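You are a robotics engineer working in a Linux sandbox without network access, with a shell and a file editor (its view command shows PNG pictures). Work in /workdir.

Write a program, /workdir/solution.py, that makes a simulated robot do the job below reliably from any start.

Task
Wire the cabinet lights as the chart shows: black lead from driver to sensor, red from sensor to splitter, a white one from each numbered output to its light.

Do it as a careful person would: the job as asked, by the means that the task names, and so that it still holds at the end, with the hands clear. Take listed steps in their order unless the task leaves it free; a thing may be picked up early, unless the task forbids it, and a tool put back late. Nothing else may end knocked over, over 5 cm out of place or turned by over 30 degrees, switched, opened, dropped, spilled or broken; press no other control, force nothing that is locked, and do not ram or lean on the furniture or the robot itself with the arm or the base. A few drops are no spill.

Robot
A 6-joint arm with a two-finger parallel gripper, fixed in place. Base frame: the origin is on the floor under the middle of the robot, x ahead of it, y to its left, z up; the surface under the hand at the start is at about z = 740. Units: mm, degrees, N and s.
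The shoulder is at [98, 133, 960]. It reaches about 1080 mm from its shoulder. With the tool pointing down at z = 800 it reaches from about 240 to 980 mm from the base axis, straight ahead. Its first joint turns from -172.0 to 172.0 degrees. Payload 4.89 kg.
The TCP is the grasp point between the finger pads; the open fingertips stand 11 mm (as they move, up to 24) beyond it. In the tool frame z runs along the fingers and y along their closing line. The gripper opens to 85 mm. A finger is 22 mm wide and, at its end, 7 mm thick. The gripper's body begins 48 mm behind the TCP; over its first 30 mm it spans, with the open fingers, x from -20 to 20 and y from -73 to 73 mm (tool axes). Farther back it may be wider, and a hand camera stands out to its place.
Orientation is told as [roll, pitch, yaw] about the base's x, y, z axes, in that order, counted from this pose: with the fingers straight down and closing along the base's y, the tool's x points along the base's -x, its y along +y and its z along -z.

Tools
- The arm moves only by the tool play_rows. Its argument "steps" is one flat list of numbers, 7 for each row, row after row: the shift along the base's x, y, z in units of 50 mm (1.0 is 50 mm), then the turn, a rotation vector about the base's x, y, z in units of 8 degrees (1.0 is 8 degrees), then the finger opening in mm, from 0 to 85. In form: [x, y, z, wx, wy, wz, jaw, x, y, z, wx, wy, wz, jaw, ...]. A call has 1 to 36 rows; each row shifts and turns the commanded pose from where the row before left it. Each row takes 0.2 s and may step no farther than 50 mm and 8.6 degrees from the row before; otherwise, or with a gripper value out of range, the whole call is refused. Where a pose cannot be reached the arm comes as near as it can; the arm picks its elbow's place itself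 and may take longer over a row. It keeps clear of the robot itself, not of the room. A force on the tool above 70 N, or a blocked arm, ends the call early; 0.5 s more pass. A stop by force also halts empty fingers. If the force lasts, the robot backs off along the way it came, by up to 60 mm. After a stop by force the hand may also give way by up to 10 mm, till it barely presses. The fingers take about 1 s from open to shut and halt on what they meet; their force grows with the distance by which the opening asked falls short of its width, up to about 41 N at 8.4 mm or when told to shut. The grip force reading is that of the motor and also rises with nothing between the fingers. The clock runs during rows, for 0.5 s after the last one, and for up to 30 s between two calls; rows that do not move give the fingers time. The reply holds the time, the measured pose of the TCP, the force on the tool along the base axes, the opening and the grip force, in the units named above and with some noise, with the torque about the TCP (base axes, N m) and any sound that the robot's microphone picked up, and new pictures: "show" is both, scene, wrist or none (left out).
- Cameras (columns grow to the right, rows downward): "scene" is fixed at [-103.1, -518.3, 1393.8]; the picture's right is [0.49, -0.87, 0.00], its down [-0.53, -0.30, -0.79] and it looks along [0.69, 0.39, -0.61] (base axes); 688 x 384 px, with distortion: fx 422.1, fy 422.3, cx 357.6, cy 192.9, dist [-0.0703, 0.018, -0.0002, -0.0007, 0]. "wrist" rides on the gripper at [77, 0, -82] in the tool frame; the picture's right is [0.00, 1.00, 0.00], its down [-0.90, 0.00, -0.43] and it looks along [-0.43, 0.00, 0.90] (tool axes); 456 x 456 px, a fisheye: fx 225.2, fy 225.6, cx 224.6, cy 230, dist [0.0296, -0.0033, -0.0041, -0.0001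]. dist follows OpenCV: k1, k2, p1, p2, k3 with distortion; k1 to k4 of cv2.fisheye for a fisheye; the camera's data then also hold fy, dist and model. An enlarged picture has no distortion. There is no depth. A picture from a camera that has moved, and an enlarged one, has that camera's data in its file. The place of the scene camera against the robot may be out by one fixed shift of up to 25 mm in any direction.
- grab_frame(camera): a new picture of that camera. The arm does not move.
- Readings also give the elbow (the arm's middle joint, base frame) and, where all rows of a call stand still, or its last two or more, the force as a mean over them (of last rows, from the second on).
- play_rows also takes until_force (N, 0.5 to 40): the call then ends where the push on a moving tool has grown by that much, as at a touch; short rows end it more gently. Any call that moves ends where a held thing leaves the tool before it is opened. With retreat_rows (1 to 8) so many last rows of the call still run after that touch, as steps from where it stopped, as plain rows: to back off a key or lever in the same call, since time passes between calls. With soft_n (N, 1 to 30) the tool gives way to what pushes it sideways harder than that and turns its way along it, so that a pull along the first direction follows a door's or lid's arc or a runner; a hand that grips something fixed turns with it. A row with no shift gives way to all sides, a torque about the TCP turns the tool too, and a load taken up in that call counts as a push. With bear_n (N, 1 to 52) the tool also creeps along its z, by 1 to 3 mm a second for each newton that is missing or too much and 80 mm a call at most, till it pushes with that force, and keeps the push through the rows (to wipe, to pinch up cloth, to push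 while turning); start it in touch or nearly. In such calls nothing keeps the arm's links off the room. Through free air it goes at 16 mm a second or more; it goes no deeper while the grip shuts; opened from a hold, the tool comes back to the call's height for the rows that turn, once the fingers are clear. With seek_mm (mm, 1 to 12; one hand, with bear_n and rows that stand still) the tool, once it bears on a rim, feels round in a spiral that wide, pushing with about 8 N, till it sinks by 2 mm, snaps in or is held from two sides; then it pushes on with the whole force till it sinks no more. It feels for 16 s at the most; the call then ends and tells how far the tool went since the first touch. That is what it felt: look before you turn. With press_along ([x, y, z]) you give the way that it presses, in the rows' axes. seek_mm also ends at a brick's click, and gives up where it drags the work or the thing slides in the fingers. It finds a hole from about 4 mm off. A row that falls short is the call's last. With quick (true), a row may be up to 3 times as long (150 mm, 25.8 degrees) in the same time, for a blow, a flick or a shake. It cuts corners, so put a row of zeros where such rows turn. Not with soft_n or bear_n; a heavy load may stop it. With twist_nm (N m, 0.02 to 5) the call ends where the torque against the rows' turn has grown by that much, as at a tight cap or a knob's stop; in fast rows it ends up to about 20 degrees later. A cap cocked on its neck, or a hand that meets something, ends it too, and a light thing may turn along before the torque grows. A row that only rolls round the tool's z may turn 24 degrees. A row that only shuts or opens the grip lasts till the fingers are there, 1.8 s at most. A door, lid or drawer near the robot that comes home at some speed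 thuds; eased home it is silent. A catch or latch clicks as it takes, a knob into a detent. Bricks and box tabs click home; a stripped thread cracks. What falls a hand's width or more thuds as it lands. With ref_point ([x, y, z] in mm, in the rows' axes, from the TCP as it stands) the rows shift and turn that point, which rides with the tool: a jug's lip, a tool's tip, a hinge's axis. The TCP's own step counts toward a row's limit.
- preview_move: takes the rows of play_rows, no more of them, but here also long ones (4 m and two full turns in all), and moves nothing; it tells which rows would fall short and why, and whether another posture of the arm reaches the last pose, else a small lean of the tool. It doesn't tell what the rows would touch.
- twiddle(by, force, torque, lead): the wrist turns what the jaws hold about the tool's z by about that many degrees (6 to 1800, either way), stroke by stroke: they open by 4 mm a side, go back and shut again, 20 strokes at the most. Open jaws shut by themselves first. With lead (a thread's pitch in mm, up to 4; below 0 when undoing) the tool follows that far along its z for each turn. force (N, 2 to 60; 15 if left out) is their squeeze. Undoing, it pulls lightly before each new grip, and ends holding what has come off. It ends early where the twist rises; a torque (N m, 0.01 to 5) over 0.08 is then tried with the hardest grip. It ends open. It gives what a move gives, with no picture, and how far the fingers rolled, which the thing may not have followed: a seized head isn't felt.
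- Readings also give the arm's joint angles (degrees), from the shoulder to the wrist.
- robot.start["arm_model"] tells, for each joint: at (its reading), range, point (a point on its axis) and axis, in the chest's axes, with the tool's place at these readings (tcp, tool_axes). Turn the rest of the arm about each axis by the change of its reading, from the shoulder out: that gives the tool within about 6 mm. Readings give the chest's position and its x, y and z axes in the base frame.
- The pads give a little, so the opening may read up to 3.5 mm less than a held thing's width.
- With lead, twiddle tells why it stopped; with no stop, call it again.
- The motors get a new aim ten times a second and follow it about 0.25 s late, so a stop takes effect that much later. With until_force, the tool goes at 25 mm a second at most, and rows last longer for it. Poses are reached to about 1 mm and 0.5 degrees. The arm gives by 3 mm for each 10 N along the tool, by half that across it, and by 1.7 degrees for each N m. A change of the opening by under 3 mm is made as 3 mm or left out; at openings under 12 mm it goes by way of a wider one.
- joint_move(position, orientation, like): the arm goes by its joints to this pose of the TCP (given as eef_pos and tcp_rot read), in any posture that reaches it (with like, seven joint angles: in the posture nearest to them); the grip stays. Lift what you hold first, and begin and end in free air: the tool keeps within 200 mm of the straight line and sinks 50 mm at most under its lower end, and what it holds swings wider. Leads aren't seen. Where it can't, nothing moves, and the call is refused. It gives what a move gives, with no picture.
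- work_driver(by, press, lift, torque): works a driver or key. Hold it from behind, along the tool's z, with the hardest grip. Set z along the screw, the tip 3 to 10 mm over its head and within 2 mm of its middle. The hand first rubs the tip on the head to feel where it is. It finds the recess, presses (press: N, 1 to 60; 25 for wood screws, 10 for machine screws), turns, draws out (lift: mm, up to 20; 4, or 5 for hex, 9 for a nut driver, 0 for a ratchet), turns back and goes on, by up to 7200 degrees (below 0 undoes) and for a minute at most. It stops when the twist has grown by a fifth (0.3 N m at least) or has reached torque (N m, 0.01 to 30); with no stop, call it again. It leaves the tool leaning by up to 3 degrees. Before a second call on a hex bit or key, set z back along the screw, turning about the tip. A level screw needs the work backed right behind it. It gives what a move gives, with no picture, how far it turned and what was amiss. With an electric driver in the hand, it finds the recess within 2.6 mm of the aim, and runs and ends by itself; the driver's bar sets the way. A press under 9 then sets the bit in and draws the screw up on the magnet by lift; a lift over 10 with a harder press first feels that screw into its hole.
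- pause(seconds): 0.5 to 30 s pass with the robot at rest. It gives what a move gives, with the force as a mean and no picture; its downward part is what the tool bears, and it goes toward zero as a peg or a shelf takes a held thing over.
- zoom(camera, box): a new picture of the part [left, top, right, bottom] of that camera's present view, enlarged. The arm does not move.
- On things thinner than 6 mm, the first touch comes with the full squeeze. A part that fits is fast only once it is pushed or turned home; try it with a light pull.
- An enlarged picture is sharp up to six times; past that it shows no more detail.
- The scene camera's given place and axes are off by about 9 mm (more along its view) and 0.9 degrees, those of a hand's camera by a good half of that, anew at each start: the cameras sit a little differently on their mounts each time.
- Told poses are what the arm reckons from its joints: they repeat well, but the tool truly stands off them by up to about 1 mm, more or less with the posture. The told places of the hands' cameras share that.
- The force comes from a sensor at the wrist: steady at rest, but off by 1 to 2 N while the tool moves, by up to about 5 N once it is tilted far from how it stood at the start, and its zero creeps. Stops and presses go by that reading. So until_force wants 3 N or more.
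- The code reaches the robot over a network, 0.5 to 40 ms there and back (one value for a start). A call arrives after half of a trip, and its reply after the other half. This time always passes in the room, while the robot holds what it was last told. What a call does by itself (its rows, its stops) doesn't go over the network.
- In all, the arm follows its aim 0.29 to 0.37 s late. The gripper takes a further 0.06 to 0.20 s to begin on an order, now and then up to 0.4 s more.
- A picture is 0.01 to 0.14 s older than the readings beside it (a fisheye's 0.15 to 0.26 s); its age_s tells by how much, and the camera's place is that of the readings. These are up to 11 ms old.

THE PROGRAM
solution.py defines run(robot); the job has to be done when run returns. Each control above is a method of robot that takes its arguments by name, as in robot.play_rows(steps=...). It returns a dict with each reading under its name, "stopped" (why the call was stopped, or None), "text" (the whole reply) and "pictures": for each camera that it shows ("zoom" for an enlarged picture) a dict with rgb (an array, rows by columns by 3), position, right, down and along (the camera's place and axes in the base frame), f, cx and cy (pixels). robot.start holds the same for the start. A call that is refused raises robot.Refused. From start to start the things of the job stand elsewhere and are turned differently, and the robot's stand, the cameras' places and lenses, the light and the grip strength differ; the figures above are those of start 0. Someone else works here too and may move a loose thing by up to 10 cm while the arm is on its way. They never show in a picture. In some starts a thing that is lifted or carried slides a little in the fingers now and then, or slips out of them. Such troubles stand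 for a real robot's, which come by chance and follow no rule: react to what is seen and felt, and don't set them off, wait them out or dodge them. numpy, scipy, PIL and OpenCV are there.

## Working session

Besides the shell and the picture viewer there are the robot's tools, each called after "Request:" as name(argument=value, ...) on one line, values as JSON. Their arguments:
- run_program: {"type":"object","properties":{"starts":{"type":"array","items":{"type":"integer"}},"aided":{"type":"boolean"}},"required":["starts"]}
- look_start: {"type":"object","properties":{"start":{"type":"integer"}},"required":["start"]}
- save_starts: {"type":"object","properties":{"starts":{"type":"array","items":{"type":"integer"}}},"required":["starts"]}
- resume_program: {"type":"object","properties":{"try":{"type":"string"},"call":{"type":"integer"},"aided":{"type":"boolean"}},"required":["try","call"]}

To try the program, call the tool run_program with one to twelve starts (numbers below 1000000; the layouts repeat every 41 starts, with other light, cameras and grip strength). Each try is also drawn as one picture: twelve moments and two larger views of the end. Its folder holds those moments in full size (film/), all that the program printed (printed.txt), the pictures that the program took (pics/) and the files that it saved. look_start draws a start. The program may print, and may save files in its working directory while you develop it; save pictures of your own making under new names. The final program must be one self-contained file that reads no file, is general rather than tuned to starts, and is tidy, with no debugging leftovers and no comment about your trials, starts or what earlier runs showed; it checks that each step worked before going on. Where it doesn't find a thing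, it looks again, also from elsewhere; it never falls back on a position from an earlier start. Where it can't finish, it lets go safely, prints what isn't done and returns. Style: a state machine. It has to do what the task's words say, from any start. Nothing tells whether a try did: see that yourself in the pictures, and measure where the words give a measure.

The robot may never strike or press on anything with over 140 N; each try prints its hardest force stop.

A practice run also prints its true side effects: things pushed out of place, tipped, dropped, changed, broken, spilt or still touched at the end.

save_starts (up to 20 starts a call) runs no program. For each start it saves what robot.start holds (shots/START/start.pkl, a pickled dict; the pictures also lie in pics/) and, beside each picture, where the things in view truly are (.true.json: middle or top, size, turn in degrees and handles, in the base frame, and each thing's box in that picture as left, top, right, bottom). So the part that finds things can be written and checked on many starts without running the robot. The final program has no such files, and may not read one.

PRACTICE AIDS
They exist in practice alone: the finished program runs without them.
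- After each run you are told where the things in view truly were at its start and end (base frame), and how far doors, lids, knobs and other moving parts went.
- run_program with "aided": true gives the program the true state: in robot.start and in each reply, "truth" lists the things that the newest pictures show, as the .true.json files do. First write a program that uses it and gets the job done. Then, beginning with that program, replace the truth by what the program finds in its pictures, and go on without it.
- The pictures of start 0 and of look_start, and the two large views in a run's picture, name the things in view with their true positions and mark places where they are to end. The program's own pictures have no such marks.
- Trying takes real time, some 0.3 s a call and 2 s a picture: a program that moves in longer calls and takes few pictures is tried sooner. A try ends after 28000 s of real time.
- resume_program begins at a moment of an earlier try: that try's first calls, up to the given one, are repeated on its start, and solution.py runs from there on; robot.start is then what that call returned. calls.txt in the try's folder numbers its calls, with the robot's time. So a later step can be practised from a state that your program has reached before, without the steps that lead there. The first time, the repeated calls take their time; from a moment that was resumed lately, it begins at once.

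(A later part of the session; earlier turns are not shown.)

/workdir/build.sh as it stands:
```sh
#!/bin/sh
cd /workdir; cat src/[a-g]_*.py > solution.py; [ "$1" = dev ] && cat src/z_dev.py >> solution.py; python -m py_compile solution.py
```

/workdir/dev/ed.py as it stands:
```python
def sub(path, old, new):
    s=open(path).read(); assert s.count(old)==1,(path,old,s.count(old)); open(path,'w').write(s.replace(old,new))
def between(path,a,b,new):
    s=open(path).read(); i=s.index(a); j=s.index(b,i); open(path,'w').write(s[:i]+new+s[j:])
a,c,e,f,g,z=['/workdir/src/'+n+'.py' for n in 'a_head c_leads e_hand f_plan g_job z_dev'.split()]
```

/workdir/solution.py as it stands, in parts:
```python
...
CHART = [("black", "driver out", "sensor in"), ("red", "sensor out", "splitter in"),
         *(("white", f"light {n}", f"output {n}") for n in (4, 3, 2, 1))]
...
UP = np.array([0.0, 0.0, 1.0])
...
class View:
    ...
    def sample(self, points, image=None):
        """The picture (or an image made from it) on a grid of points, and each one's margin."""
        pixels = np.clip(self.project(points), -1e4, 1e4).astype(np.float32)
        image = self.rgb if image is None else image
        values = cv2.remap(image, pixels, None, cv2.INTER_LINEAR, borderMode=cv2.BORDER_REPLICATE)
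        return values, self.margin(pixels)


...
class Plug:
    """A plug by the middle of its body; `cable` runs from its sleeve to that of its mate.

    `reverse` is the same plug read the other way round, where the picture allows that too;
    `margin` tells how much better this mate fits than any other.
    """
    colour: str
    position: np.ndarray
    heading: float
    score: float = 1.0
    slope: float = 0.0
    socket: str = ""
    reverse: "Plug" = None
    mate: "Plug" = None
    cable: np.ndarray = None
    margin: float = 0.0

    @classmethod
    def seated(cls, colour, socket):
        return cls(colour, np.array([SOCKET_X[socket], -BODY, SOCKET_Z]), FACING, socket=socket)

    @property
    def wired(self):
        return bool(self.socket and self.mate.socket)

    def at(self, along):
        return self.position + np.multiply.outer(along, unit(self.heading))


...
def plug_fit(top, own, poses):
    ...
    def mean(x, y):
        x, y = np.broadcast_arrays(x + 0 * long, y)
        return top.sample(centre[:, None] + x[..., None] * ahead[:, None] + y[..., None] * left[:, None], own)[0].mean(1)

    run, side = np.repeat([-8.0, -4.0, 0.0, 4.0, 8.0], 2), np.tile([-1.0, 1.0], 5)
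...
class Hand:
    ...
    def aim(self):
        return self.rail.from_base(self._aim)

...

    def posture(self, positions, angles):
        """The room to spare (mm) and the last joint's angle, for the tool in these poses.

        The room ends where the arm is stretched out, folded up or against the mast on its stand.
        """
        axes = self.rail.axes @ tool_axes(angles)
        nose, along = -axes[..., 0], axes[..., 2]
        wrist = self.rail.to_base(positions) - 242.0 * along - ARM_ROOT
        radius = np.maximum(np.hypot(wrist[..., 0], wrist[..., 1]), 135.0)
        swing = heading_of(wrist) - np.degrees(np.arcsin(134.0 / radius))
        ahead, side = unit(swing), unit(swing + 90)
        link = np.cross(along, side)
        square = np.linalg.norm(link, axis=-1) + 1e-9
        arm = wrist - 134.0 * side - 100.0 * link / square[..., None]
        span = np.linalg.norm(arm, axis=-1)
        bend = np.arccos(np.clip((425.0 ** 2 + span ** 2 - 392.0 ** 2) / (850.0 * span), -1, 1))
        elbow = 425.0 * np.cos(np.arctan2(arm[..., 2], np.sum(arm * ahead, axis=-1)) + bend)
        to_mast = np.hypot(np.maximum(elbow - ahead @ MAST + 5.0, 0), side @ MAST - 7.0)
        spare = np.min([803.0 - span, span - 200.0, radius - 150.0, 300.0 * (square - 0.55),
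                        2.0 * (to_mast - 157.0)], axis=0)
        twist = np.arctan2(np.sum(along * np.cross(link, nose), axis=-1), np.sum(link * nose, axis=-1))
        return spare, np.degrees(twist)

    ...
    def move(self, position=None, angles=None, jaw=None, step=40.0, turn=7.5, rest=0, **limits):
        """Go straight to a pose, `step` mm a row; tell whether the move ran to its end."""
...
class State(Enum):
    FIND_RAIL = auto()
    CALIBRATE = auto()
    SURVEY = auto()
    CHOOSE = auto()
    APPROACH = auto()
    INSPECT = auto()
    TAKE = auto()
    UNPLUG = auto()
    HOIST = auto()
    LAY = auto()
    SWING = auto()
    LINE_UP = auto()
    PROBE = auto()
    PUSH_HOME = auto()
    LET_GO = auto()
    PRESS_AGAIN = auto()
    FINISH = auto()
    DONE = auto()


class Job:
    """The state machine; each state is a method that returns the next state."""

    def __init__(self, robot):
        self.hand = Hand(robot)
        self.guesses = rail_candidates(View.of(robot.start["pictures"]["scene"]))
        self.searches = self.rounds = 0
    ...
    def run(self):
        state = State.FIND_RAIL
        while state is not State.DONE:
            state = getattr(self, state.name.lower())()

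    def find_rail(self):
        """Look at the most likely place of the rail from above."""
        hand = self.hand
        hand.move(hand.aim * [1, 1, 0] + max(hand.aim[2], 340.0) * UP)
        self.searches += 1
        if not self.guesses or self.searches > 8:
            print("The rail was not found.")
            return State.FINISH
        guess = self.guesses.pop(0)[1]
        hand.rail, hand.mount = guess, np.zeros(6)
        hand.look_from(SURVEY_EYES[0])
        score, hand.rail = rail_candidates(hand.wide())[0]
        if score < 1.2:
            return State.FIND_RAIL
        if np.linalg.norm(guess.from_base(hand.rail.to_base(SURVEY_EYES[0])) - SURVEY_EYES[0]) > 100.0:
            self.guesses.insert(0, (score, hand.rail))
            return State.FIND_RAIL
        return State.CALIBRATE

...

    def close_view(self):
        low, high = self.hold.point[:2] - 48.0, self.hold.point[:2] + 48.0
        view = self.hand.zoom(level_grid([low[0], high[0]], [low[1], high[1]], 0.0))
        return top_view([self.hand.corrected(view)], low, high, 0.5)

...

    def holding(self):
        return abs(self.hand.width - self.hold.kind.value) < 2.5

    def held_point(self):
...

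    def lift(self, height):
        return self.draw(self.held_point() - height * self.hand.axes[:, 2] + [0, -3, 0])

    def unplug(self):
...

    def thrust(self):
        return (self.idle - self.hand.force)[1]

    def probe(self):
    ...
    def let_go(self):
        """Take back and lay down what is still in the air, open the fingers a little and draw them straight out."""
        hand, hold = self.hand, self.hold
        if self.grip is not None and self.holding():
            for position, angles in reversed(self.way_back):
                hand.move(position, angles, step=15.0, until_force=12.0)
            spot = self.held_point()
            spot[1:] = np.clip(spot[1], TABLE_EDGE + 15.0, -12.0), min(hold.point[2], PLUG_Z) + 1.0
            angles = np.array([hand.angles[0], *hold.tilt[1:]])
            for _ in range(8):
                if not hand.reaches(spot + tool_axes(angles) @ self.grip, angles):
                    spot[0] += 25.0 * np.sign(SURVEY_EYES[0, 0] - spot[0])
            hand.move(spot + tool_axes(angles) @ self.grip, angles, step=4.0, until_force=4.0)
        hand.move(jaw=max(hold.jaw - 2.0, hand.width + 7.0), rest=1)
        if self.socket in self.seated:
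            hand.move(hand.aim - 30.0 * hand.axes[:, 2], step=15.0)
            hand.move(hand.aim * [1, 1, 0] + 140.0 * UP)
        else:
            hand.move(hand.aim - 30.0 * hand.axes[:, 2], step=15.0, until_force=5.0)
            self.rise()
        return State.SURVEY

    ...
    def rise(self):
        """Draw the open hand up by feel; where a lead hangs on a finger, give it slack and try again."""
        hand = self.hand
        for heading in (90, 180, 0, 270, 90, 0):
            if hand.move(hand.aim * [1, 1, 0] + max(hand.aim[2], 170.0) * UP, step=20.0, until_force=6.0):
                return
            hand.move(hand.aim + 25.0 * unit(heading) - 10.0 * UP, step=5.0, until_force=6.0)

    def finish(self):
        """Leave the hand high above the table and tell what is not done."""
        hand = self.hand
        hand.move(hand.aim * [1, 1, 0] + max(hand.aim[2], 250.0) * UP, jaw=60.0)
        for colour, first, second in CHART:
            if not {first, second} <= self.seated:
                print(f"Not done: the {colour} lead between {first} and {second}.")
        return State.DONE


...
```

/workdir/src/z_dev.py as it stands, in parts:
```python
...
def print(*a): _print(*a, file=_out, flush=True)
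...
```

View /workdir/dev/v.png

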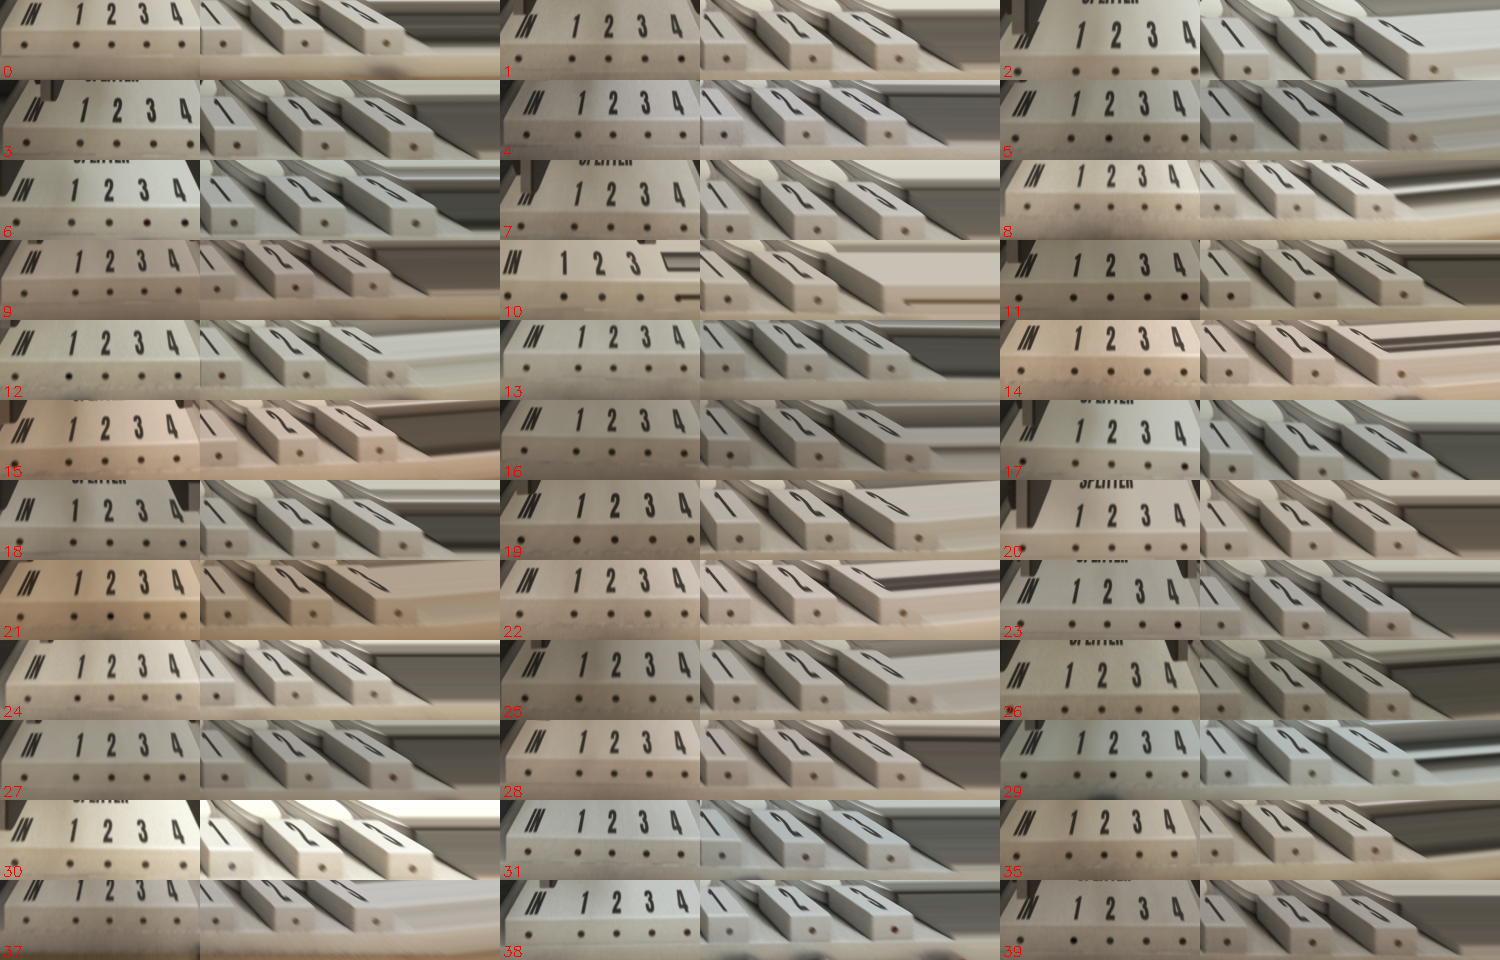

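```bash
cd /workdir; cat > dev/e1.py <<'E'
exec(open('dev/ed.py').read())
sub(c,'''        return top.sample(centre[:, None] + x[..., None] * ahead[:, None] + y[..., None] * left[:, None], own)[0].mean(1)
''','''        points = centre[:, None] + x[..., None] * ahead[:, None] + y[..., None] * left[:, None]
        return top.sample(points, own)[0].mean(axis=1)
''')
sub(c,'''    `reverse` is the same plug read the other way round, where the picture allows that too;
    `margin` tells how much better this mate fits than any other.
''','''    `slope` is how far its nose points down, and `score` how clearly it is seen;
    `reverse` is the same plug read the other way round, where the picture allows that too;
    `margin` tells how much better this mate fits than any other.
''')
sub(g,'''    DONE = auto()

''','''    DONE = auto()


AFTER_REFUSAL = {
    State.FIND_RAIL: State.FIND_RAIL, State.CALIBRATE: State.FIND_RAIL, State.SURVEY: State.SURVEY,
    State.LET_GO: State.SURVEY, State.PRESS_AGAIN: State.SURVEY, State.FINISH: State.DONE,
}

''')
sub(g,'''            state = getattr(self, state.name.lower())()
''','''            try:
                state = getattr(self, state.name.lower())()
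            except self.hand.robot.Refused as refusal:
                print(f"A call was refused: {refusal}")
                state = AFTER_REFUSAL.get(state, State.LET_GO)
''')
sub(g,'''        hand.move(hand.aim * [1, 1, 0] + max(hand.aim[2], 340.0) * UP)
        self.searches += 1
        if not self.guesses or self.searches > 8:
            print("The rail was not found.")
            return State.FINISH
''','''        self.searches += 1
        if not self.guesses or self.searches > 8:
            print("The rail was not found.")
            return State.FINISH
        hand.move(hand.above(340.0))
''')
sub(g,'''        """Leave the hand high above the table and tell what is not done."""
        hand = self.hand
        hand.move(hand.aim * [1, 1, 0] + max(hand.aim[2], 250.0) * UP, jaw=60.0)
        for colour, first, second in CHART:
            if not {first, second} <= self.seated:
                print(f"Not done: the {colour} lead between {first} and {second}.")
        return State.DONE
''','''        """Tell what is not done, and leave the open hand high above the table."""
        for colour, first, second in CHART:
            if not {first, second} <= self.seated:
                print(f"Not done: the {colour} lead between {first} and {second}.")
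        self.hand.move(self.hand.above(250.0), jaw=60.0)
        return State.DONE
''')
sub(g,'hand.move(hand.aim * [1, 1, 0] + 140.0 * UP)','hand.move(hand.above(140.0))')
sub(g,'hand.move(hand.aim * [1, 1, 0] + max(hand.aim[2], 170.0) * UP, step=20.0','hand.move(hand.above(170.0), step=20.0')
sub(e,'''    def posture(self, positions, angles):''','''    def above(self, height):
        """The point straight over the tool, at this height or more."""
        return np.r_[self.aim[:2], max(self.aim[2], height)]

    def posture(self, positions, angles):''')
sub(g,'''    def close_view(self):
''','''    def close_view(self):
        """A top view of the table around the hold, from where the camera is now."""
''')
sub(g,'''    def thrust(self):
''','''    def thrust(self):
        """How hard the held plug is being pushed towards its socket."""
''')
sub(g,'''    def holding(self):
''','''    def holding(self):
        """Whether the fingers stand at the width of what they are meant to hold."""
''')
sub(g,'''    def lift(self, height):
''','''    def lift(self, height):
        """Draw the held part out along the fingers, and a little away from the rail."""
''')
E
python dev/e1.py && ./build.sh && python -c "import solution" && awk 'length > 120 {print FILENAME": "FNR": "length}' solution.py; grep -n "\[1, 1, 0\]" solution.py; sed -i 's/^FORCE_POP = .*/FORCE_POP = []/' src/z_dev.py; ./build.sh dev
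```

```text
976:        points = stop[:3] - stop[3] * HANG * self.trail * [1, 1, 0]
1336:        down = tool_axes(hand.angles * [1, 1, 0])[:, 2]
```

Request:
run_program(starts=[196,197,198,200,204,228,229,230,231,232,233,234])

```text
start 196: the program ran to its end; ended at 884 s after 505 calls; force stops 0; side effects: none; picture: runs/027_start196/film.png
truly, at the start (base frame, mm): black lead middle [553.0, -502.0, 743.0]; black plug middle [680.0, -490.0, 747.0], turned -175.0 degrees; black plug middle [427.0, -513.0, 747.0], turned -156.0 degrees; red lead middle [217.0, -471.0, 743.0]; red plug middle [354.0, -467.0, 747.0], turned -174.0 degrees; red plug middle [80.0, -482.0, 747.0], turned -164.0 degrees; white lead middle [456.0, -453.0, 742.0]; white plug middle [719.0, -411.0, 747.0], turned -151.0 degrees; white plug middle [194.0, -499.0, 747.0], turned -143.0 degrees; white lead middle [330.0, -372.0, 742.0]; white plug middle [597.0, -368.0, 747.0], turned -160.0 degrees; white plug middle [64.0, -375.0, 747.0], turned -167.0 degrees; white lead middle [329.0, -452.0, 743.0]; white plug middle [594.0, -479.0, 747.0], turned 80.0 degrees; white plug middle [65.0, -413.0, 747.0], turned -158.0 degrees; white lead middle [179.0, -334.0, 742.0]
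truly, at the end (base frame, mm): black lead middle [630.0, -443.0, 770.0]; black plug middle [675.0, -512.0, 777.0], turned -3.0 degrees; black plug middle [595.0, -511.0, 777.0], turned -84.0 degrees; red lead middle [509.0, -438.0, 766.0]; red plug middle [475.0, -512.0, 777.0], turned -119.0 degrees; red plug middle [555.0, -512.0, 777.0], turned 59.0 degrees; white lead middle [317.0, -379.0, 755.0]; white plug middle [225.0, -511.0, 776.0], turned -89.0 degrees; white plug middle [422.0, -512.0, 777.0], turned 0.0 degrees; white lead middle [258.0, -384.0, 756.0]; white plug middle [140.0, -512.0, 777.0], turned -89.0 degrees; white plug middle [386.0, -512.0, 777.0], turned 0.0 degrees; white lead middle [208.0, -392.0, 755.0]; white plug middle [350.0, -511.0, 776.0], turned -180.0 degrees; white plug middle [55.0, -512.0, 777.0], turned 6.0 degrees; white lead middle [145.0, -404.0, 754.0]
END seated 12 rounds 13 real 2444

start 197: the program ran to its end; ended at 882 s after 502 calls; force stops 0; side effects: none; picture: runs/027_start197/film.png
truly, at the start (base frame, mm): black lead middle [578.0, 604.0, 745.0]; black plug middle [590.0, 730.0, 747.0], turned -165.0 degrees; black plug middle [554.0, 480.0, 747.0], turned -104.0 degrees; red lead middle [577.0, 225.0, 743.0]; red plug middle [567.0, 362.0, 747.0], turned -72.0 degrees; red plug middle [588.0, 89.0, 747.0], turned -64.0 degrees; white lead middle [584.0, 489.0, 742.0]; white plug middle [552.0, 754.0, 747.0], turned -65.0 degrees; white plug middle [615.0, 224.0, 747.0], turned -61.0 degrees; white lead middle [525.0, 216.0, 742.0]; white plug middle [537.0, 483.0, 747.0], turned -91.0 degrees; white plug middle [511.0, -50.0, 747.0], turned -82.0 degrees; white lead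 middle [467.0, 383.0, 742.0]; white plug middle [430.0, 647.0, 747.0], turned -64.0 degrees; white plug middle [508.0, 120.0, 747.0], turned -69.0 degrees; white lead middle [429.0, 334.0, 743.0]
truly, at the end (base frame, mm): black lead middle [543.0, 630.0, 770.0]; black plug middle [612.0, 675.0, 777.0], turned 92.0 degrees; black plug middle [612.0, 595.0, 777.0], turned -150.0 degrees; red lead middle [539.0, 514.0, 761.0]; red plug middle [612.0, 555.0, 777.0], turned -177.0 degrees; red plug middle [611.0, 475.0, 776.0], turned -90.0 degrees; white lead middle [479.0, 318.0, 756.0]; white plug middle [612.0, 225.0, 777.0], turned 26.0 degrees; white plug middle [612.0, 422.0, 777.0], turned 90.0 degrees; white lead middle [503.0, 141.0, 756.0]; white plug middle [612.0, 314.0, 777.0], turned -90.0 degrees; white plug middle [612.0, -30.0, 777.0], turned 178.0 degrees; white lead middle [492.0, 200.0, 756.0]; white plug middle [612.0, 55.0, 777.0], turned 21.0 degrees; white plug middle [612.0, 350.0, 777.0], turned 90.0 degrees; white lead middle [484.0, 258.0, 756.0]
END seated 12 rounds 13 real 2403

start 198: the program ran to its end; ended at 860 s after 509 calls; force stops 0; side effects: none; picture: runs/027_start198/film.png
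truly, at the start (base frame, mm): black lead middle [621.0, -531.0, 743.0]; black plug middle [745.0, -557.0, 747.0], turned -177.0 degrees; black plug middle [497.0, -504.0, 747.0], turned -179.0 degrees; red lead middle [225.0, -510.0, 743.0]; red plug middle [361.0, -506.0, 747.0], turned -164.0 degrees; red plug middle [88.0, -515.0, 747.0], turned -157.0 degrees; white lead middle [498.0, -466.0, 742.0]; white plug middle [765.0, -464.0, 747.0], turned -161.0 degrees; white plug middle [232.0, -467.0, 747.0], turned -167.0 degrees; white lead middle [301.0, -487.0, 742.0]; white plug middle [561.0, -546.0, 747.0], turned -174.0 degrees; white plug middle [41.0, -428.0, 747.0], turned 180.0 degrees; white lead middle [612.0, -398.0, 742.0]; white plug middle [880.0, -400.0, 747.0], turned -150.0 degrees; white plug middle [345.0, -402.0, 747.0], turned -156.0 degrees; white lead middle [443.0, -378.0, 742.0]
truly, at the end (base frame, mm): black lead middle [731.0, -493.0, 769.0]; black plug middle [695.0, -562.0, 777.0], turned -166.0 degrees; black plug middle [775.0, -562.0, 777.0], turned 179.0 degrees; red lead middle [609.0, -488.0, 767.0]; red plug middle [575.0, -562.0, 777.0], turned 176.0 degrees; red plug middle [655.0, -562.0, 777.0], turned 94.0 degrees; white lead middle [309.0, -442.0, 756.0]; white plug middle [450.0, -562.0, 777.0], turned -180.0 degrees; white plug middle [155.0, -561.0, 776.0], turned 104.0 degrees; white lead middle [243.0, -453.0, 756.0]; white plug middle [414.0, -562.0, 777.0], turned -180.0 degrees; white plug middle [70.0, -561.0, 777.0], turned 8.0 degrees; white lead middle [418.0, -429.0, 756.0]; white plug middle [325.0, -562.0, 777.0], turned -41.0 degrees; white plug middle [522.0, -561.0, 776.0], turned 0.0 degrees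; white lead middle [358.0, -433.0, 757.0]
END seated 12 rounds 13 real 2413

start 200: the program ran to its end; ended at 872 s after 504 calls; force stops 0; side effects: none; picture: runs/027_start200/film.png
truly, at the start (base frame, mm): black lead middle [550.0, -534.0, 743.0]; black plug middle [676.0, -551.0, 747.0], turned -100.0 degrees; black plug middle [424.0, -527.0, 749.0], turned 84.0 degrees; red lead middle [256.0, -471.0, 745.0]; red plug middle [374.0, -408.0, 747.0], turned -143.0 degrees; red plug middle [125.0, -508.0, 747.0], turned -174.0 degrees; white lead middle [481.0, -501.0, 742.0]; white plug middle [745.0, -532.0, 747.0], turned -159.0 degrees; white plug middle [216.0, -471.0, 747.0], turned 19.0 degrees; white lead middle [282.0, -511.0, 742.0]; white plug middle [545.0, -553.0, 747.0], turned -171.0 degrees; white plug middle [19.0, -469.0, 747.0], turned -174.0 degrees; white lead middle [391.0, -366.0, 742.0]; white plug middle [656.0, -338.0, 747.0], turned -155.0 degrees; white plug middle [126.0, -393.0, 747.0], turned -161.0 degrees; white lead middle [393.0, -456.0, 742.0]
truly, at the end (base frame, mm): black lead middle [681.0, -493.0, 768.0]; black plug middle [645.0, -562.0, 777.0], turned -94.0 degrees; black plug middle [725.0, -562.0, 777.0], turned 55.0 degrees; red lead middle [558.0, -488.0, 766.0]; red plug middle [605.0, -562.0, 777.0], turned -93.0 degrees; red plug middle [525.0, -562.0, 777.0], turned 108.0 degrees; white lead middle [319.0, -435.0, 758.0]; white plug middle [436.0, -562.0, 777.0], turned 90.0 degrees; white plug middle [190.0, -562.0, 777.0], turned 93.0 degrees; white lead middle [190.0, -453.0, 757.0]; white plug middle [364.0, -562.0, 777.0], turned -180.0 degrees; white plug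 middle [20.0, -562.0, 777.0], turned 1.0 degrees; white lead middle [365.0, -429.0, 757.0]; white plug middle [275.0, -562.0, 777.0], turned -65.0 degrees; white plug middle [472.0, -562.0, 777.0], turned 0.0 degrees; white lead middle [262.0, -443.0, 756.0]
END seated 12 rounds 13 real 2482

start 204: the program ran to its end; ended at 942 s after 553 calls; force stops 0; side effects: none; picture: runs/027_start204/film.png
truly, at the start (base frame, mm): black lead middle [590.0, -489.0, 743.0]; black plug middle [715.0, -469.0, 747.0], turned -156.0 degrees; black plug middle [466.0, -515.0, 747.0], turned 3.0 degrees; red lead middle [222.0, -506.0, 743.0]; red plug middle [357.0, -505.0, 747.0], turned -160.0 degrees; red plug middle [87.0, -491.0, 747.0], turned -172.0 degrees; white lead middle [485.0, -424.0, 742.0]; white plug middle [752.0, -434.0, 747.0], turned -163.0 degrees; white plug middle [219.0, -414.0, 747.0], turned -169.0 degrees; white lead middle [301.0, -480.0, 742.0]; white plug middle [565.0, -506.0, 747.0], turned 169.0 degrees; white plug middle [38.0, -464.0, 747.0], turned -174.0 degrees; white lead middle [513.0, -332.0, 743.0]; white plug middle [772.0, -391.0, 747.0], turned -171.0 degrees; white plug middle [257.0, -277.0, 747.0], turned 104.0 degrees; white lead middle [312.0, -321.0, 742.0]
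truly, at the end (base frame, mm): black lead middle [731.0, -444.0, 764.0]; black plug middle [775.0, -512.0, 777.0], turned -107.0 degrees; black plug middle [695.0, -511.0, 776.0], turned 126.0 degrees; red lead middle [611.0, -437.0, 767.0]; red plug middle [575.0, -512.0, 777.0], turned 0.0 degrees; red plug middle [655.0, -512.0, 777.0], turned 0.0 degrees; white lead middle [299.0, -391.0, 756.0]; white plug middle [450.0, -512.0, 777.0], turned -180.0 degrees; white plug middle [155.0, -512.0, 777.0], turned 78.0 degrees; white lead middle [243.0, -404.0, 756.0]; white plug middle [414.0, -512.0, 777.0], turned -180.0 degrees; white plug middle [70.0, -512.0, 777.0], turned 2.0 degrees; white lead middle [416.0, -379.0, 757.0]; white plug middle [325.0, -512.0, 777.0], turned -119.0 degrees; white plug middle [522.0, -512.0, 777.0], turned 0.0 degrees; white lead middle [364.0, -385.0, 756.0]
END seated 12 rounds 16 real 2580

start 228: the program ran to its end; ended at 910 s after 518 calls; force stops 0; side effects: none; picture: runs/027_start228/film.png
truly, at the start (base frame, mm): black lead middle [718.0, -478.0, 743.0]; black plug middle [840.0, -513.0, 747.0], turned -70.0 degrees; black plug middle [596.0, -442.0, 747.0], turned -88.0 degrees; red lead middle [277.0, -494.0, 744.0]; red plug middle [414.0, -507.0, 747.0], turned 169.0 degrees; red plug middle [141.0, -495.0, 747.0], turned -7.0 degrees; white lead middle [586.0, -466.0, 742.0]; white plug middle [850.0, -433.0, 747.0], turned -159.0 degrees; white plug middle [323.0, -511.0, 747.0], turned 4.0 degrees; white lead middle [431.0, -359.0, 742.0]; white plug middle [697.0, -383.0, 747.0], turned 135.0 degrees; white plug middle [165.0, -340.0, 747.0], turned 179.0 degrees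; white lead middle [385.0, -445.0, 743.0]; white plug middle [644.0, -485.0, 747.0], turned -164.0 degrees; white plug middle [123.0, -424.0, 747.0], turned 178.0 degrees; white lead middle [460.0, -359.0, 743.0]
truly, at the end (base frame, mm): black lead middle [731.0, -442.0, 772.0]; black plug middle [695.0, -512.0, 777.0], turned 0.0 degrees; black plug middle [775.0, -512.0, 777.0], turned -63.0 degrees; red lead middle [609.0, -438.0, 766.0]; red plug middle [575.0, -512.0, 777.0], turned 115.0 degrees; red plug middle [655.0, -512.0, 777.0], turned 3.0 degrees; white lead middle [417.0, -379.0, 757.0]; white plug middle [325.0, -512.0, 777.0], turned -79.0 degrees; white plug middle [522.0, -512.0, 777.0], turned 0.0 degrees; white lead middle [358.0, -384.0, 756.0]; white plug middle [240.0, -512.0, 777.0], turned -7.0 degrees; white plug middle [486.0, -512.0, 777.0], turned 0.0 degrees; white lead middle [241.0, -403.0, 755.0]; white plug middle [414.0, -512.0, 777.0], turned -180.0 degrees; white plug middle [70.0, -512.0, 777.0], turned 3.0 degrees; white lead middle [299.0, -392.0, 756.0]
END seated 12 rounds 13 real 2538

start 229: the program ran to its end; ended at 849 s after 502 calls; force stops 0; side effects: none; picture: runs/027_start229/film.png
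truly, at the start (base frame, mm): black lead middle [609.0, -641.0, 743.0]; black plug middle [735.0, -628.0, 747.0], turned -143.0 degrees; black plug middle [482.0, -650.0, 747.0], turned -167.0 degrees; red lead middle [195.0, -596.0, 743.0]; red plug middle [332.0, -591.0, 747.0], turned -164.0 degrees; red plug middle [59.0, -602.0, 747.0], turned -156.0 degrees; white lead middle [502.0, -658.0, 742.0]; white plug middle [770.0, -662.0, 747.0], turned 38.0 degrees; white plug middle [235.0, -648.0, 749.0], turned -79.0 degrees; white lead middle [306.0, -633.0, 742.0]; white plug middle [573.0, -631.0, 747.0], turned -157.0 degrees; white plug middle [39.0, -635.0, 747.0], turned -163.0 degrees; white lead middle [423.0, -547.0, 742.0]; white plug middle [690.0, -541.0, 747.0], turned -160.0 degrees; white plug middle [156.0, -554.0, 747.0], turned -166.0 degrees; white lead middle [280.0, -471.0, 742.0]
truly, at the end (base frame, mm): black lead middle [681.0, -593.0, 770.0]; black plug middle [725.0, -661.0, 777.0], turned 5.0 degrees; black plug middle [645.0, -662.0, 777.0], turned 6.0 degrees; red lead middle [559.0, -587.0, 769.0]; red plug middle [525.0, -661.0, 778.0], turned 87.0 degrees; red plug middle [605.0, -662.0, 777.0], turned 116.0 degrees; white lead middle [315.0, -534.0, 755.0]; white plug middle [436.0, -662.0, 777.0], turned -96.0 degrees; white plug middle [190.0, -662.0, 777.0], turned 1.0 degrees; white lead middle [192.0, -553.0, 756.0]; white plug middle [364.0, -661.0, 777.0], turned 180.0 degrees; white plug middle [20.0, -662.0, 777.0], turned 7.0 degrees; white lead middle [249.0, -541.0, 755.0]; white plug middle [400.0, -662.0, 777.0], turned -180.0 degrees; white plug middle [105.0, -661.0, 776.0], turned 90.0 degrees; white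 lead middle [366.0, -529.0, 756.0]
END seated 12 rounds 13 real 2419

start 230: the program ran to its end; ended at 917 s after 536 calls; force stops 0; side effects: none; picture: runs/027_start230/film.png
truly, at the start (base frame, mm): black lead middle [608.0, -621.0, 743.0]; black plug middle [734.0, -620.0, 747.0], turned -165.0 degrees; black plug middle [481.0, -621.0, 747.0], turned -167.0 degrees; red lead middle [135.0, -628.0, 743.0]; red plug middle [271.0, -613.0, 747.0], turned -172.0 degrees; red plug middle [0.0, -643.0, 747.0], turned -140.0 degrees; white lead middle [331.0, -569.0, 742.0]; white plug middle [598.0, -574.0, 747.0], turned -162.0 degrees; white plug middle [65.0, -564.0, 747.0], turned -168.0 degrees; white lead middle [263.0, -623.0, 742.0]; white plug middle [528.0, -657.0, 747.0], turned -168.0 degrees; white plug middle [-1.0, -589.0, 747.0], turned -177.0 degrees; white lead middle [397.0, -473.0, 742.0]; white plug middle [634.0, -487.0, 747.0], turned -178.0 degrees; white plug middle [144.0, -510.0, 747.0], turned -169.0 degrees; white lead middle [383.0, -451.0, 743.0]
truly, at the end (base frame, mm): black lead middle [631.0, -593.0, 768.0]; black plug middle [595.0, -662.0, 777.0], turned -71.0 degrees; black plug middle [675.0, -662.0, 777.0], turned 86.0 degrees; red lead middle [508.0, -588.0, 767.0]; red plug middle [555.0, -662.0, 777.0], turned 54.0 degrees; red plug middle [475.0, -662.0, 777.0], turned 10.0 degrees; white lead middle [141.0, -554.0, 756.0]; white plug middle [314.0, -662.0, 777.0], turned -180.0 degrees; white plug middle [-30.0, -662.0, 777.0], turned 2.0 degrees; white lead middle [343.0, -544.0, 766.0]; white plug middle [225.0, -662.0, 777.0], turned 82.0 degrees; white plug middle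 [422.0, -662.0, 777.0], turned -8.0 degrees; white lead middle [264.0, -534.0, 756.0]; white plug middle [140.0, -662.0, 777.0], turned -76.0 degrees; white plug middle [386.0, -662.0, 777.0], turned 0.0 degrees; white lead middle [204.0, -541.0, 756.0]
END seated 12 rounds 15 real 2511

start 231: the program ran to its end; ended at 1502 s after 889 calls; force stops 0; side effects: lights lamp3 a on the floor; lights lamp3 b on the floor; picture: runs/027_start231/film.png
truly, at the start (base frame, mm): black lead middle [606.0, -514.0, 743.0]; black plug middle [732.0, -526.0, 747.0], turned -171.0 degrees; black plug middle [480.0, -502.0, 747.0], turned -172.0 degrees; red lead middle [159.0, -530.0, 743.0]; red plug middle [295.0, -522.0, 747.0], turned -163.0 degrees; red plug middle [22.0, -539.0, 747.0], turned -155.0 degrees; white lead middle [398.0, -467.0, 742.0]; white plug middle [664.0, -466.0, 747.0], turned -161.0 degrees; white plug middle [131.0, -468.0, 747.0], turned -167.0 degrees; white lead middle [255.0, -446.0, 742.0]; white plug middle [521.0, -429.0, 747.0], turned -157.0 degrees; white plug middle [-11.0, -463.0, 747.0], turned -164.0 degrees; white lead middle [416.0, -379.0, 743.0]; white plug middle [673.0, -371.0, 747.0], turned 161.0 degrees; white plug middle [155.0, -394.0, 747.0], turned -71.0 degrees; white lead middle [344.0, -389.0, 744.0]
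truly, at the end (base frame, mm): black lead middle [681.0, -493.0, 766.0]; black plug middle [645.0, -561.0, 776.0], turned -96.0 degrees; black plug middle [725.0, -562.0, 777.0], turned 68.0 degrees; red lead middle [559.0, -488.0, 765.0]; red plug middle [605.0, -562.0, 777.0], turned -49.0 degrees; red plug middle [525.0, -562.0, 776.0], turned 151.0 degrees; white lead middle [191.0, -454.0, 753.0]; white plug middle [364.0, -562.0, 777.0], turned -65.0 degrees; white plug middle [20.0, -562.0, 777.0], turned 3.0 degrees; white lead middle [272.0, -361.0, 746.0]; white plug middle [469.0, -360.0, 747.0], turned -129.0 degrees; white plug middle [190.0, -561.0, 776.0], turned 92.0 degrees; white lead middle [246.0, -441.0, 755.0]; white plug middle [105.0, -561.0, 777.0], turned -66.0 degrees; white plug middle [400.0, -562.0, 777.0], turned 0.0 degrees; wiring chart middle [425.0, -843.0, 873.0], turned 177.0 degrees
END seated 9 rounds 35 real 3920

start 232: the program ran to its end; ended at 826 s after 502 calls; force stops 0; side effects: none; picture: runs/027_start232/film.png
truly, at the start (base frame, mm): black lead middle [557.0, -491.0, 744.0]; black plug middle [680.0, -459.0, 747.0], turned -167.0 degrees; black plug middle [437.0, -529.0, 747.0], turned -159.0 degrees; red lead middle [181.0, -541.0, 743.0]; red plug middle [317.0, -521.0, 747.0], turned -158.0 degrees; red plug middle [46.0, -561.0, 747.0], turned -150.0 degrees; white lead middle [589.0, -515.0, 742.0]; white plug middle [854.0, -550.0, 747.0], turned -168.0 degrees; white plug middle [325.0, -480.0, 747.0], turned -177.0 degrees; white lead middle [256.0, -444.0, 742.0]; white plug middle [523.0, -446.0, 747.0], turned -161.0 degrees; white plug middle [-11.0, -442.0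, 747.0], turned -168.0 degrees; white lead middle [551.0, -421.0, 742.0]; white plug middle [816.0, -454.0, 747.0], turned -38.0 degrees; white plug middle [286.0, -389.0, 747.0], turned -95.0 degrees; white lead middle [385.0, -384.0, 742.0]
truly, at the end (base frame, mm): black lead middle [681.0, -492.0, 772.0]; black plug middle [645.0, -562.0, 777.0], turned 0.0 degrees; black plug middle [725.0, -562.0, 777.0], turned -69.0 degrees; red lead middle [559.0, -489.0, 763.0]; red plug middle [605.0, -562.0, 777.0], turned -129.0 degrees; red plug middle [525.0, -562.0, 777.0], turned -180.0 degrees; white lead middle [368.0, -429.0, 755.0]; white plug middle [275.0, -562.0, 777.0], turned -3.0 degrees; white plug middle [472.0, -562.0, 777.0], turned -112.0 degrees; white lead middle [188.0, -452.0, 754.0]; white plug middle [364.0, -562.0, 777.0], turned -180.0 degrees; white plug middle [20.0, -561.0, 776.0], turned 5.0 degrees; white lead middle [309.0, -434.0, 756.0]; white plug middle [190.0, -561.0, 776.0], turned -80.0 degrees; white plug middle [436.0, -562.0, 777.0], turned 0.0 degrees; white lead middle [258.0, -443.0, 756.0]
END seated 12 rounds 13 real 2425

start 233: the program ran to its end; ended at 857 s after 499 calls; force stops 0; side effects: none; picture: runs/027_start233/film.png
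truly, at the start (base frame, mm): black lead middle [575.0, -577.0, 744.0]; black plug middle [699.0, -598.0, 747.0], turned 114.0 degrees; black plug middle [452.0, -544.0, 747.0], turned 162.0 degrees; red lead middle [268.0, -512.0, 743.0]; red plug middle [404.0, -498.0, 747.0], turned -160.0 degrees; red plug middle [132.0, -528.0, 747.0], turned -152.0 degrees; white lead middle [486.0, -560.0, 743.0]; white plug middle [747.0, -511.0, 747.0], turned -148.0 degrees; white plug middle [223.0, -587.0, 747.0], turned 144.0 degrees; white lead middle [324.0, -575.0, 745.0]; white plug middle [590.0, -604.0, 747.0], turned 86.0 degrees; white plug middle [57.0, -550.0, 747.0], turned -95.0 degrees; white lead middle [530.0, -505.0, 742.0]; white plug middle [793.0, -460.0, 747.0], turned -151.0 degrees; white plug middle [267.0, -549.0, 747.0], turned -158.0 degrees; white lead middle [244.0, -446.0, 742.0]
truly, at the end (base frame, mm): black lead middle [681.0, -543.0, 770.0]; black plug middle [645.0, -612.0, 777.0], turned 153.0 degrees; black plug middle [725.0, -612.0, 777.0], turned -75.0 degrees; red lead middle [558.0, -538.0, 767.0]; red plug middle [605.0, -612.0, 777.0], turned -62.0 degrees; red plug middle [525.0, -612.0, 777.0], turned 62.0 degrees; white lead middle [257.0, -492.0, 754.0]; white plug middle [400.0, -612.0, 777.0], turned -75.0 degrees; white plug middle [105.0, -612.0, 777.0], turned 7.0 degrees; white lead middle [192.0, -504.0, 755.0]; white plug middle [364.0, -612.0, 777.0], turned 0.0 degrees; white plug middle [20.0, -612.0, 777.0], turned 0.0 degrees; white lead middle [368.0, -480.0, 756.0]; white plug middle [275.0, -612.0, 777.0], turned -9.0 degrees; white plug middle [472.0, -612.0, 777.0], turned 0.0 degrees; white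 lead middle [316.0, -485.0, 756.0]
END seated 12 rounds 13 real 2441

start 234: the program ran to its end; ended at 1224 s after 659 calls; force stops 0; side effects: none; picture: runs/027_start234/film.png
truly, at the start (base frame, mm): black lead middle [471.0, -558.0, 743.0]; black plug middle [598.0, -555.0, 747.0], turned -170.0 degrees; black plug middle [345.0, -566.0, 747.0], turned -175.0 degrees; red lead middle [122.0, -502.0, 743.0]; red plug middle [257.0, -515.0, 747.0], turned -175.0 degrees; red plug middle [-13.0, -477.0, 747.0], turned -156.0 degrees; white lead middle [431.0, -533.0, 742.0]; white plug middle [698.0, -520.0, 747.0], turned -152.0 degrees; white plug middle [164.0, -547.0, 747.0], turned -164.0 degrees; white lead middle [173.0, -481.0, 742.0]; white plug middle [436.0, -524.0, 749.0], turned -81.0 degrees; white plug middle [-89.0, -428.0, 747.0], turned 116.0 degrees; white lead middle [326.0, -401.0, 742.0]; white plug middle [586.0, -369.0, 747.0], turned -154.0 degrees; white plug middle [66.0, -450.0, 747.0], turned -149.0 degrees; white lead middle [273.0, -412.0, 743.0]
truly, at the end (base frame, mm): black lead middle [579.0, -492.0, 773.0]; black plug middle [625.0, -562.0, 777.0], turned 180.0 degrees; black plug middle [545.0, -562.0, 777.0], turned -180.0 degrees; red lead middle [458.0, -488.0, 766.0]; red plug middle [505.0, -562.0, 777.0], turned -14.0 degrees; red plug middle [425.0, -562.0, 777.0], turned 123.0 degrees; white lead middle [220.0, -437.0, 754.0]; white plug middle [90.0, -562.0, 777.0], turned -74.0 degrees; white plug middle [336.0, -562.0, 777.0], turned 0.0 degrees; white lead middle [264.0, -435.0, 756.0]; white plug middle [175.0, -562.0, 777.0], turned 180.0 degrees; white plug middle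 [372.0, -562.0, 777.0], turned 128.0 degrees; white lead middle [156.0, -443.0, 756.0]; white plug middle [5.0, -562.0, 777.0], turned -179.0 degrees; white plug middle [300.0, -562.0, 777.0], turned 0.0 degrees; white lead middle [95.0, -455.0, 752.0]
END seated 12 rounds 17 real 3146
```

```bash
cd /workdir; cat dev/brief.sh; cat dev/odd.sh; grep -v "^      #" runs/027_start231/dev.txt | cut -c1-170 | head -120
```

```text
#!/bin/sh
# brief.sh run [from] [to]
cut -c1-170 /workdir/runs/$1/dev.txt | awk -v a=${2:-0} -v b=${3:-999} '/SURVEY>CHOOSE R/{r=substr($4,2)+0} r>=a && r<=b' | grep -v "APPROACH>TAKE\|APPROACH>INSPECT\|PUSH_HOME>LET_GO\|CALIBRATE" | grep -v "^      #.*1[34]\.[0-9]   $" | sed 's/; the commanded.*//; s/(the readings.*//; s/SURVEY>CHOOSE //; s/CHOOSE>APPROACH //; s/(0.0, 0.0, 0.0)//; s/(0, 0, 0)//; s/stopped in row//' | awk '{ if ($3 ~ /^R[0-9]+$/) printf "\n%s", $0; else { if ($2 ~ /s$/) {$1="";$2=""}; gsub(/ +/," "); printf " ;%s", $0} } END{print ""}'
#!/bin/sh
# odd.sh RUN : rounds that were not a plain, first-time insertion
for d in /workdir/runs/$1*; do r=$(basename $d); echo "== $r"
/workdir/dev/brief.sh $r | awk '!(/snap/ && !/touch|left|row |pop|LET_GO|reach|\[[-0-9. ]*\] *$|UNPLUG|RELAY/) && !/FINISH/ && NF' | sed 's/b\*\/0 //; s/r\*\/0 //; s/w\*\/0 //g; s/was asked//g' | cut -c1-400
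done
#17 22s CALIBRATE>SURVEY (Frame(x=np.float64(725.0660344758758), y=np.float64(-574.0247286554456), heading=np.float64(-179.98829690918228), z=740.0), array([ 0.46, -2.95,
#22 26s SURVEY>CHOOSE R1 b0.85/123 r0.92/126 w0.86/123 w0.85/123 w0.81/121 w0.84/122
#22 26s CHOOSE>APPROACH driver out | flanks b [244. -73.] h-6 c0.4 j26 g2.0 a-2,0 
#26 36s INSPECT>TAKE z7.6 h-6 s-0 0.72/0.54 j26 g2.0 a-2 
#30 43s TAKE>HOIST w14.0 z25.7
#35 59s HOIST>LAY exp [120, -155] hang [90, 0, -30]
#57 91s PUSH_HOME>LET_GO 
#65 97s SURVEY>CHOOSE R2 b0.82/119 r0.92/127 w0.86/123 w0.87/123 w0.82/121 w0.83/122
#65 97s CHOOSE>APPROACH sensor in | flanks b [ 128. -167.] h4 c0.9 j26 g5.5 a-2,0 
#69 107s INSPECT>TAKE z7.0 h5 s-0 0.67/0.50 j26 g5.5 a-2 
#73 114s TAKE>SWING w14.0 z29.2
#88 138s PUSH_HOME>LET_GO 
#96 144s SURVEY>CHOOSE R3 b*/0 r0.92/126 w0.55/13 w0.85/123 w0.81/120 w0.83/121
#96 144s CHOOSE>APPROACH sensor out | flanks r [430. -52.] h-179 c0.4 j26 g2.0 a-2,0 
#100 154s INSPECT>TAKE z7.0 h-178 s0 0.88/0.63 j26 g2.0 a-2 
#104 162s TAKE>HOIST w14.0 z26.6
#109 179s HOIST>LAY exp [300, -155] hang [90, 0, -30]
#131 211s PUSH_HOME>LET_GO 
#139 216s SURVEY>CHOOSE R4 b*/0 r0.87/120 w0.55/13 w0.86/123 w0.81/121 w0.84/122
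#139 216s CHOOSE>APPROACH splitter in | flanks r [ 280. -147.] h29 c2.1 j26 g5.5 a-2,0 
#143 226s INSPECT>TAKE z9.1 h29 s0 0.87/0.61 j26 g5.5 a-2 
#147 233s TAKE>SWING w14.4 z30.5
#161 255s PUSH_HOME>LET_GO 
#169 261s SURVEY>CHOOSE R5 b*/0 r*/0 w0.55/13 w0.86/123 w0.81/121 w0.83/121
#169 261s CHOOSE>APPROACH light 4 | flanks w [ 595. -106.] h0 c0.9 j26 g5.5 a-2,0 
#173 271s INSPECT>TAKE z7.2 h-0 s0 0.83/0.65 j26 g5.5 a-2 
#177 279s TAKE>HOIST w14.0 z30.3
#187 312s HOIST>LAY exp [285, -200] hang [90, 0, -30]
#213 351s PUSH_HOME>LET_GO 
#221 357s SURVEY>CHOOSE R6 b*/0 r*/0 w0.79/119 w0.82/120 w0.84/122 w0.91/124
#221 357s CHOOSE>APPROACH output 4 | flanks w [ 291. -188.] h168 c0.9 j26 g5.5 a-2,0 
#225 366s INSPECT>TAKE z7.2 h167 s-0 0.79/0.66 j26 g5.5 a-2 
#229 374s TAKE>SWING w14.0 z28.6
#243 397s PUSH_HOME>LET_GO 
#251 403s SURVEY>CHOOSE R7 b*/0 r*/0 w*/0 w0.76/117 w0.82/121 w0.83/121
#251 403s CHOOSE>APPROACH light 3 | flanks w [ 129. -226.] h-145 c0.4 j26 g2.0 a-2,0 
#255 413s INSPECT>TAKE z7.3 h-145 s0 0.86/0.71 j26 g2.0 a-2 
#259 420s TAKE>HOIST w14.0 z25.2
#269 453s HOIST>LAY exp [185, -215] hang [90, 0, -30]
#297 494s PUSH_HOME>LET_GO 
#305 501s SURVEY>CHOOSE R8 b*/0 r*/0 w*/0 w0.00/89 w0.83/92 w0.96/89
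#305 501s CHOOSE>APPROACH output 3 | flanks w [ 175. -196.] h178 c0.9 j26 g5.5 a-2,0 
#309 509s INSPECT>TAKE z7.9 h178 s-0 0.87/0.70 j26 g5.5 a-2 
#313 517s TAKE>SWING w14.0 z29.8
#327 544s PUSH_HOME>LET_GO 
#335 550s SURVEY>CHOOSE R9 b*/0 r*/0 w*/0 w*/0 w0.63/6 w0.94/6
#335 550s CHOOSE>APPROACH light 2 | flanks w [ 737. -112.] h2 c1.1 j26 g2.0 a-2,0 (0, 0, -22)
#339 559s INSPECT>TAKE z9.1 h3 s0 0.76/0.56 j26 g2.0 a-2 (0, 0, -22)
#343 566s TAKE>HOIST w14.0 z27.3
#353 599s HOIST>LAY exp [145, -215] hang [90, 0, -45]
#382 643s PUSH_HOME>LET_GO 
#390 649s SURVEY>CHOOSE R10 b*/0 r*/0 w*/0 w*/0 w0.00/999 w0.00/999
#390 649s CHOOSE>SURVEY LOOK none
#395 654s SURVEY>CHOOSE R11 b*/0 r*/0 w*/0 w*/0 w0.00/999 w0.00/999
#395 654s CHOOSE>SURVEY LOOK none
#400 659s SURVEY>CHOOSE R12 b*/0 r*/0 w*/0 w*/0 w0.00/999 w0.00/999
#400 659s CHOOSE>APPROACH light 2 UNPLUG | flanks w [535. -13.] h90 c0.0 j26 g0.0 a-4,0 
#405 671s TAKE>UNPLUG w14.0 z56.1
#415 706s HOIST>LAY exp [70, -185] hang [90, 0, -45]
#445 751s PUSH_HOME>LET_GO 
#453 757s SURVEY>CHOOSE R13 b*/0 r*/0 w*/0 w*/0 w0.00/999 w0.00/999
#453 757s CHOOSE>SURVEY LOOK none
#458 762s SURVEY>CHOOSE R14 b*/0 r*/0 w*/0 w*/0 w0.00/999 w0.00/999
#458 762s CHOOSE>SURVEY LOOK none
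#463 767s SURVEY>CHOOSE R15 b*/0 r*/0 w*/0 w*/0 w0.00/999 w0.00/999
#463 767s CHOOSE>APPROACH light 2 UNPLUG | flanks w [535. -13.] h90 c0.0 j26 g0.0 a-4,0 
#468 779s TAKE>UNPLUG w14.0 z56.3
#478 813s HOIST>LAY exp [205, -215] hang [90, 0, -30]
#506 855s PUSH_HOME>LET_GO 
#514 861s SURVEY>CHOOSE R16 b*/0 r*/0 w*/0 w*/0 w0.00/999 w0.00/999
#514 861s CHOOSE>SURVEY LOOK none
#519 865s SURVEY>CHOOSE R17 b*/0 r*/0 w*/0 w*/0 w0.00/999 w0.00/999
#519 865s CHOOSE>SURVEY LOOK none
#524 870s SURVEY>CHOOSE R18 b*/0 r*/0 w*/0 w*/0 w0.00/999 w0.00/999
#524 870s CHOOSE>APPROACH light 2 UNPLUG | flanks w [535. -13.] h90 c0.0 j26 g0.0 a-4,0 
#529 882s TAKE>UNPLUG w14.0 z56.0
#539 917s HOIST>LAY exp [85, -200] hang [90, 0, -45]
#568 961s PUSH_HOME>LET_GO 
#576 967s SURVEY>CHOOSE R19 b*/0 r*/0 w*/0 w*/0 w0.00/999 w0.00/999
#576 967s CHOOSE>SURVEY LOOK none
#581 972s SURVEY>CHOOSE R20 b*/0 r*/0 w*/0 w*/0 w0.00/999 w0.00/999
#581 972s CHOOSE>SURVEY LOOK none
#586 977s SURVEY>CHOOSE R21 b*/0 r*/0 w*/0 w*/0 w0.00/999 w0.00/999
#586 977s CHOOSE>APPROACH light 2 UNPLUG | flanks w [535. -13.] h90 c0.0 j26 g0.0 a-4,0 
#591 989s TAKE>UNPLUG w14.0 z57.3
#601 1025s HOIST>LAY exp [130, -155] hang [105, 0, -30]
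#629 1067s PUSH_HOME>LET_GO 
#637 1073s SURVEY>CHOOSE R22 b*/0 r*/0 w*/0 w*/0 w0.00/999 w0.00/999
#637 1073s CHOOSE>SURVEY LOOK none
#642 1078s SURVEY>CHOOSE R23 b*/0 r*/0 w*/0 w*/0 w0.00/999 w0.00/999
#642 1078s CHOOSE>SURVEY LOOK none
#647 1083s SURVEY>CHOOSE R24 b*/0 r*/0 w*/0 w*/0 w0.00/999 w0.00/999
#647 1083s CHOOSE>APPROACH light 2 UNPLUG | flanks w [535. -13.] h90 c0.0 j26 g0.0 a-4,0 
#652 1095s TAKE>UNPLUG w14.0 z56.6
#662 1130s HOIST>LAY exp [100, -215] hang [105, 0, -30]
#692 1176s PUSH_HOME>LET_GO 
#700 1181s SURVEY>CHOOSE R25 b*/0 r*/0 w*/0 w*/0 w0.00/999 w0.00/999
#700 1181s CHOOSE>SURVEY LOOK none
#705 1186s SURVEY>CHOOSE R26 b*/0 r*/0 w*/0 w*/0 w0.00/999 w0.00/999
#705 1186s CHOOSE>SURVEY LOOK none
#710 1192s SURVEY>CHOOSE R27 b*/0 r*/0 w*/0 w*/0 w0.00/999 w0.00/999
#710 1192s CHOOSE>APPROACH light 2 UNPLUG | flanks w [535. -13.] h90 c0.0 j26 g0.0 a-4,0 
#715 1204s TAKE>UNPLUG w14.0 z56.4
#725 1239s HOIST>LAY exp [70, -155] hang [90, 0, -45]
#755 1284s PUSH_HOME>LET_GO 
#763 1290s SURVEY>CHOOSE R28 b*/0 r*/0 w*/0 w*/0 w0.00/999 w0.00/999
#763 1290s CHOOSE>SURVEY LOOK none
#768 1295s SURVEY>CHOOSE R29 b*/0 r*/0 w*/0 w*/0 w0.00/999 w0.00/999
#768 1295s CHOOSE>SURVEY LOOK none
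#773 1299s SURVEY>CHOOSE R30 b*/0 r*/0 w*/0 w*/0 w0.00/999 w0.00/999
#773 1299s CHOOSE>APPROACH light 2 UNPLUG | flanks w [535. -13.] h90 c0.0 j26 g0.0 a-4,0 
#778 1311s TAKE>UNPLUG w14.0 z57.0
#788 1346s HOIST>LAY exp [175, -215] hang [90, 0, -30]
#816 1388s PUSH_HOME>LET_GO 
#824 1394s SURVEY>CHOOSE R31 b*/0 r*/0 w*/0 w*/0 w0.00/999 w0.00/999
#824 1394s CHOOSE>SURVEY LOOK none
#829 1398s SURVEY>CHOOSE R32 b*/0 r*/0 w*/0 w*/0 w0.00/999 w0.00/999
#829 1398s CHOOSE>SURVEY LOOK none
#834 1403s SURVEY>CHOOSE R33 b*/0 r*/0 w*/0 w*/0 w0.00/999 w0.00/999
#834 1403s CHOOSE>APPROACH light 2 UNPLUG | flanks w [535. -13.] h90 c0.0 j26 g0.0 a-4,0 
```

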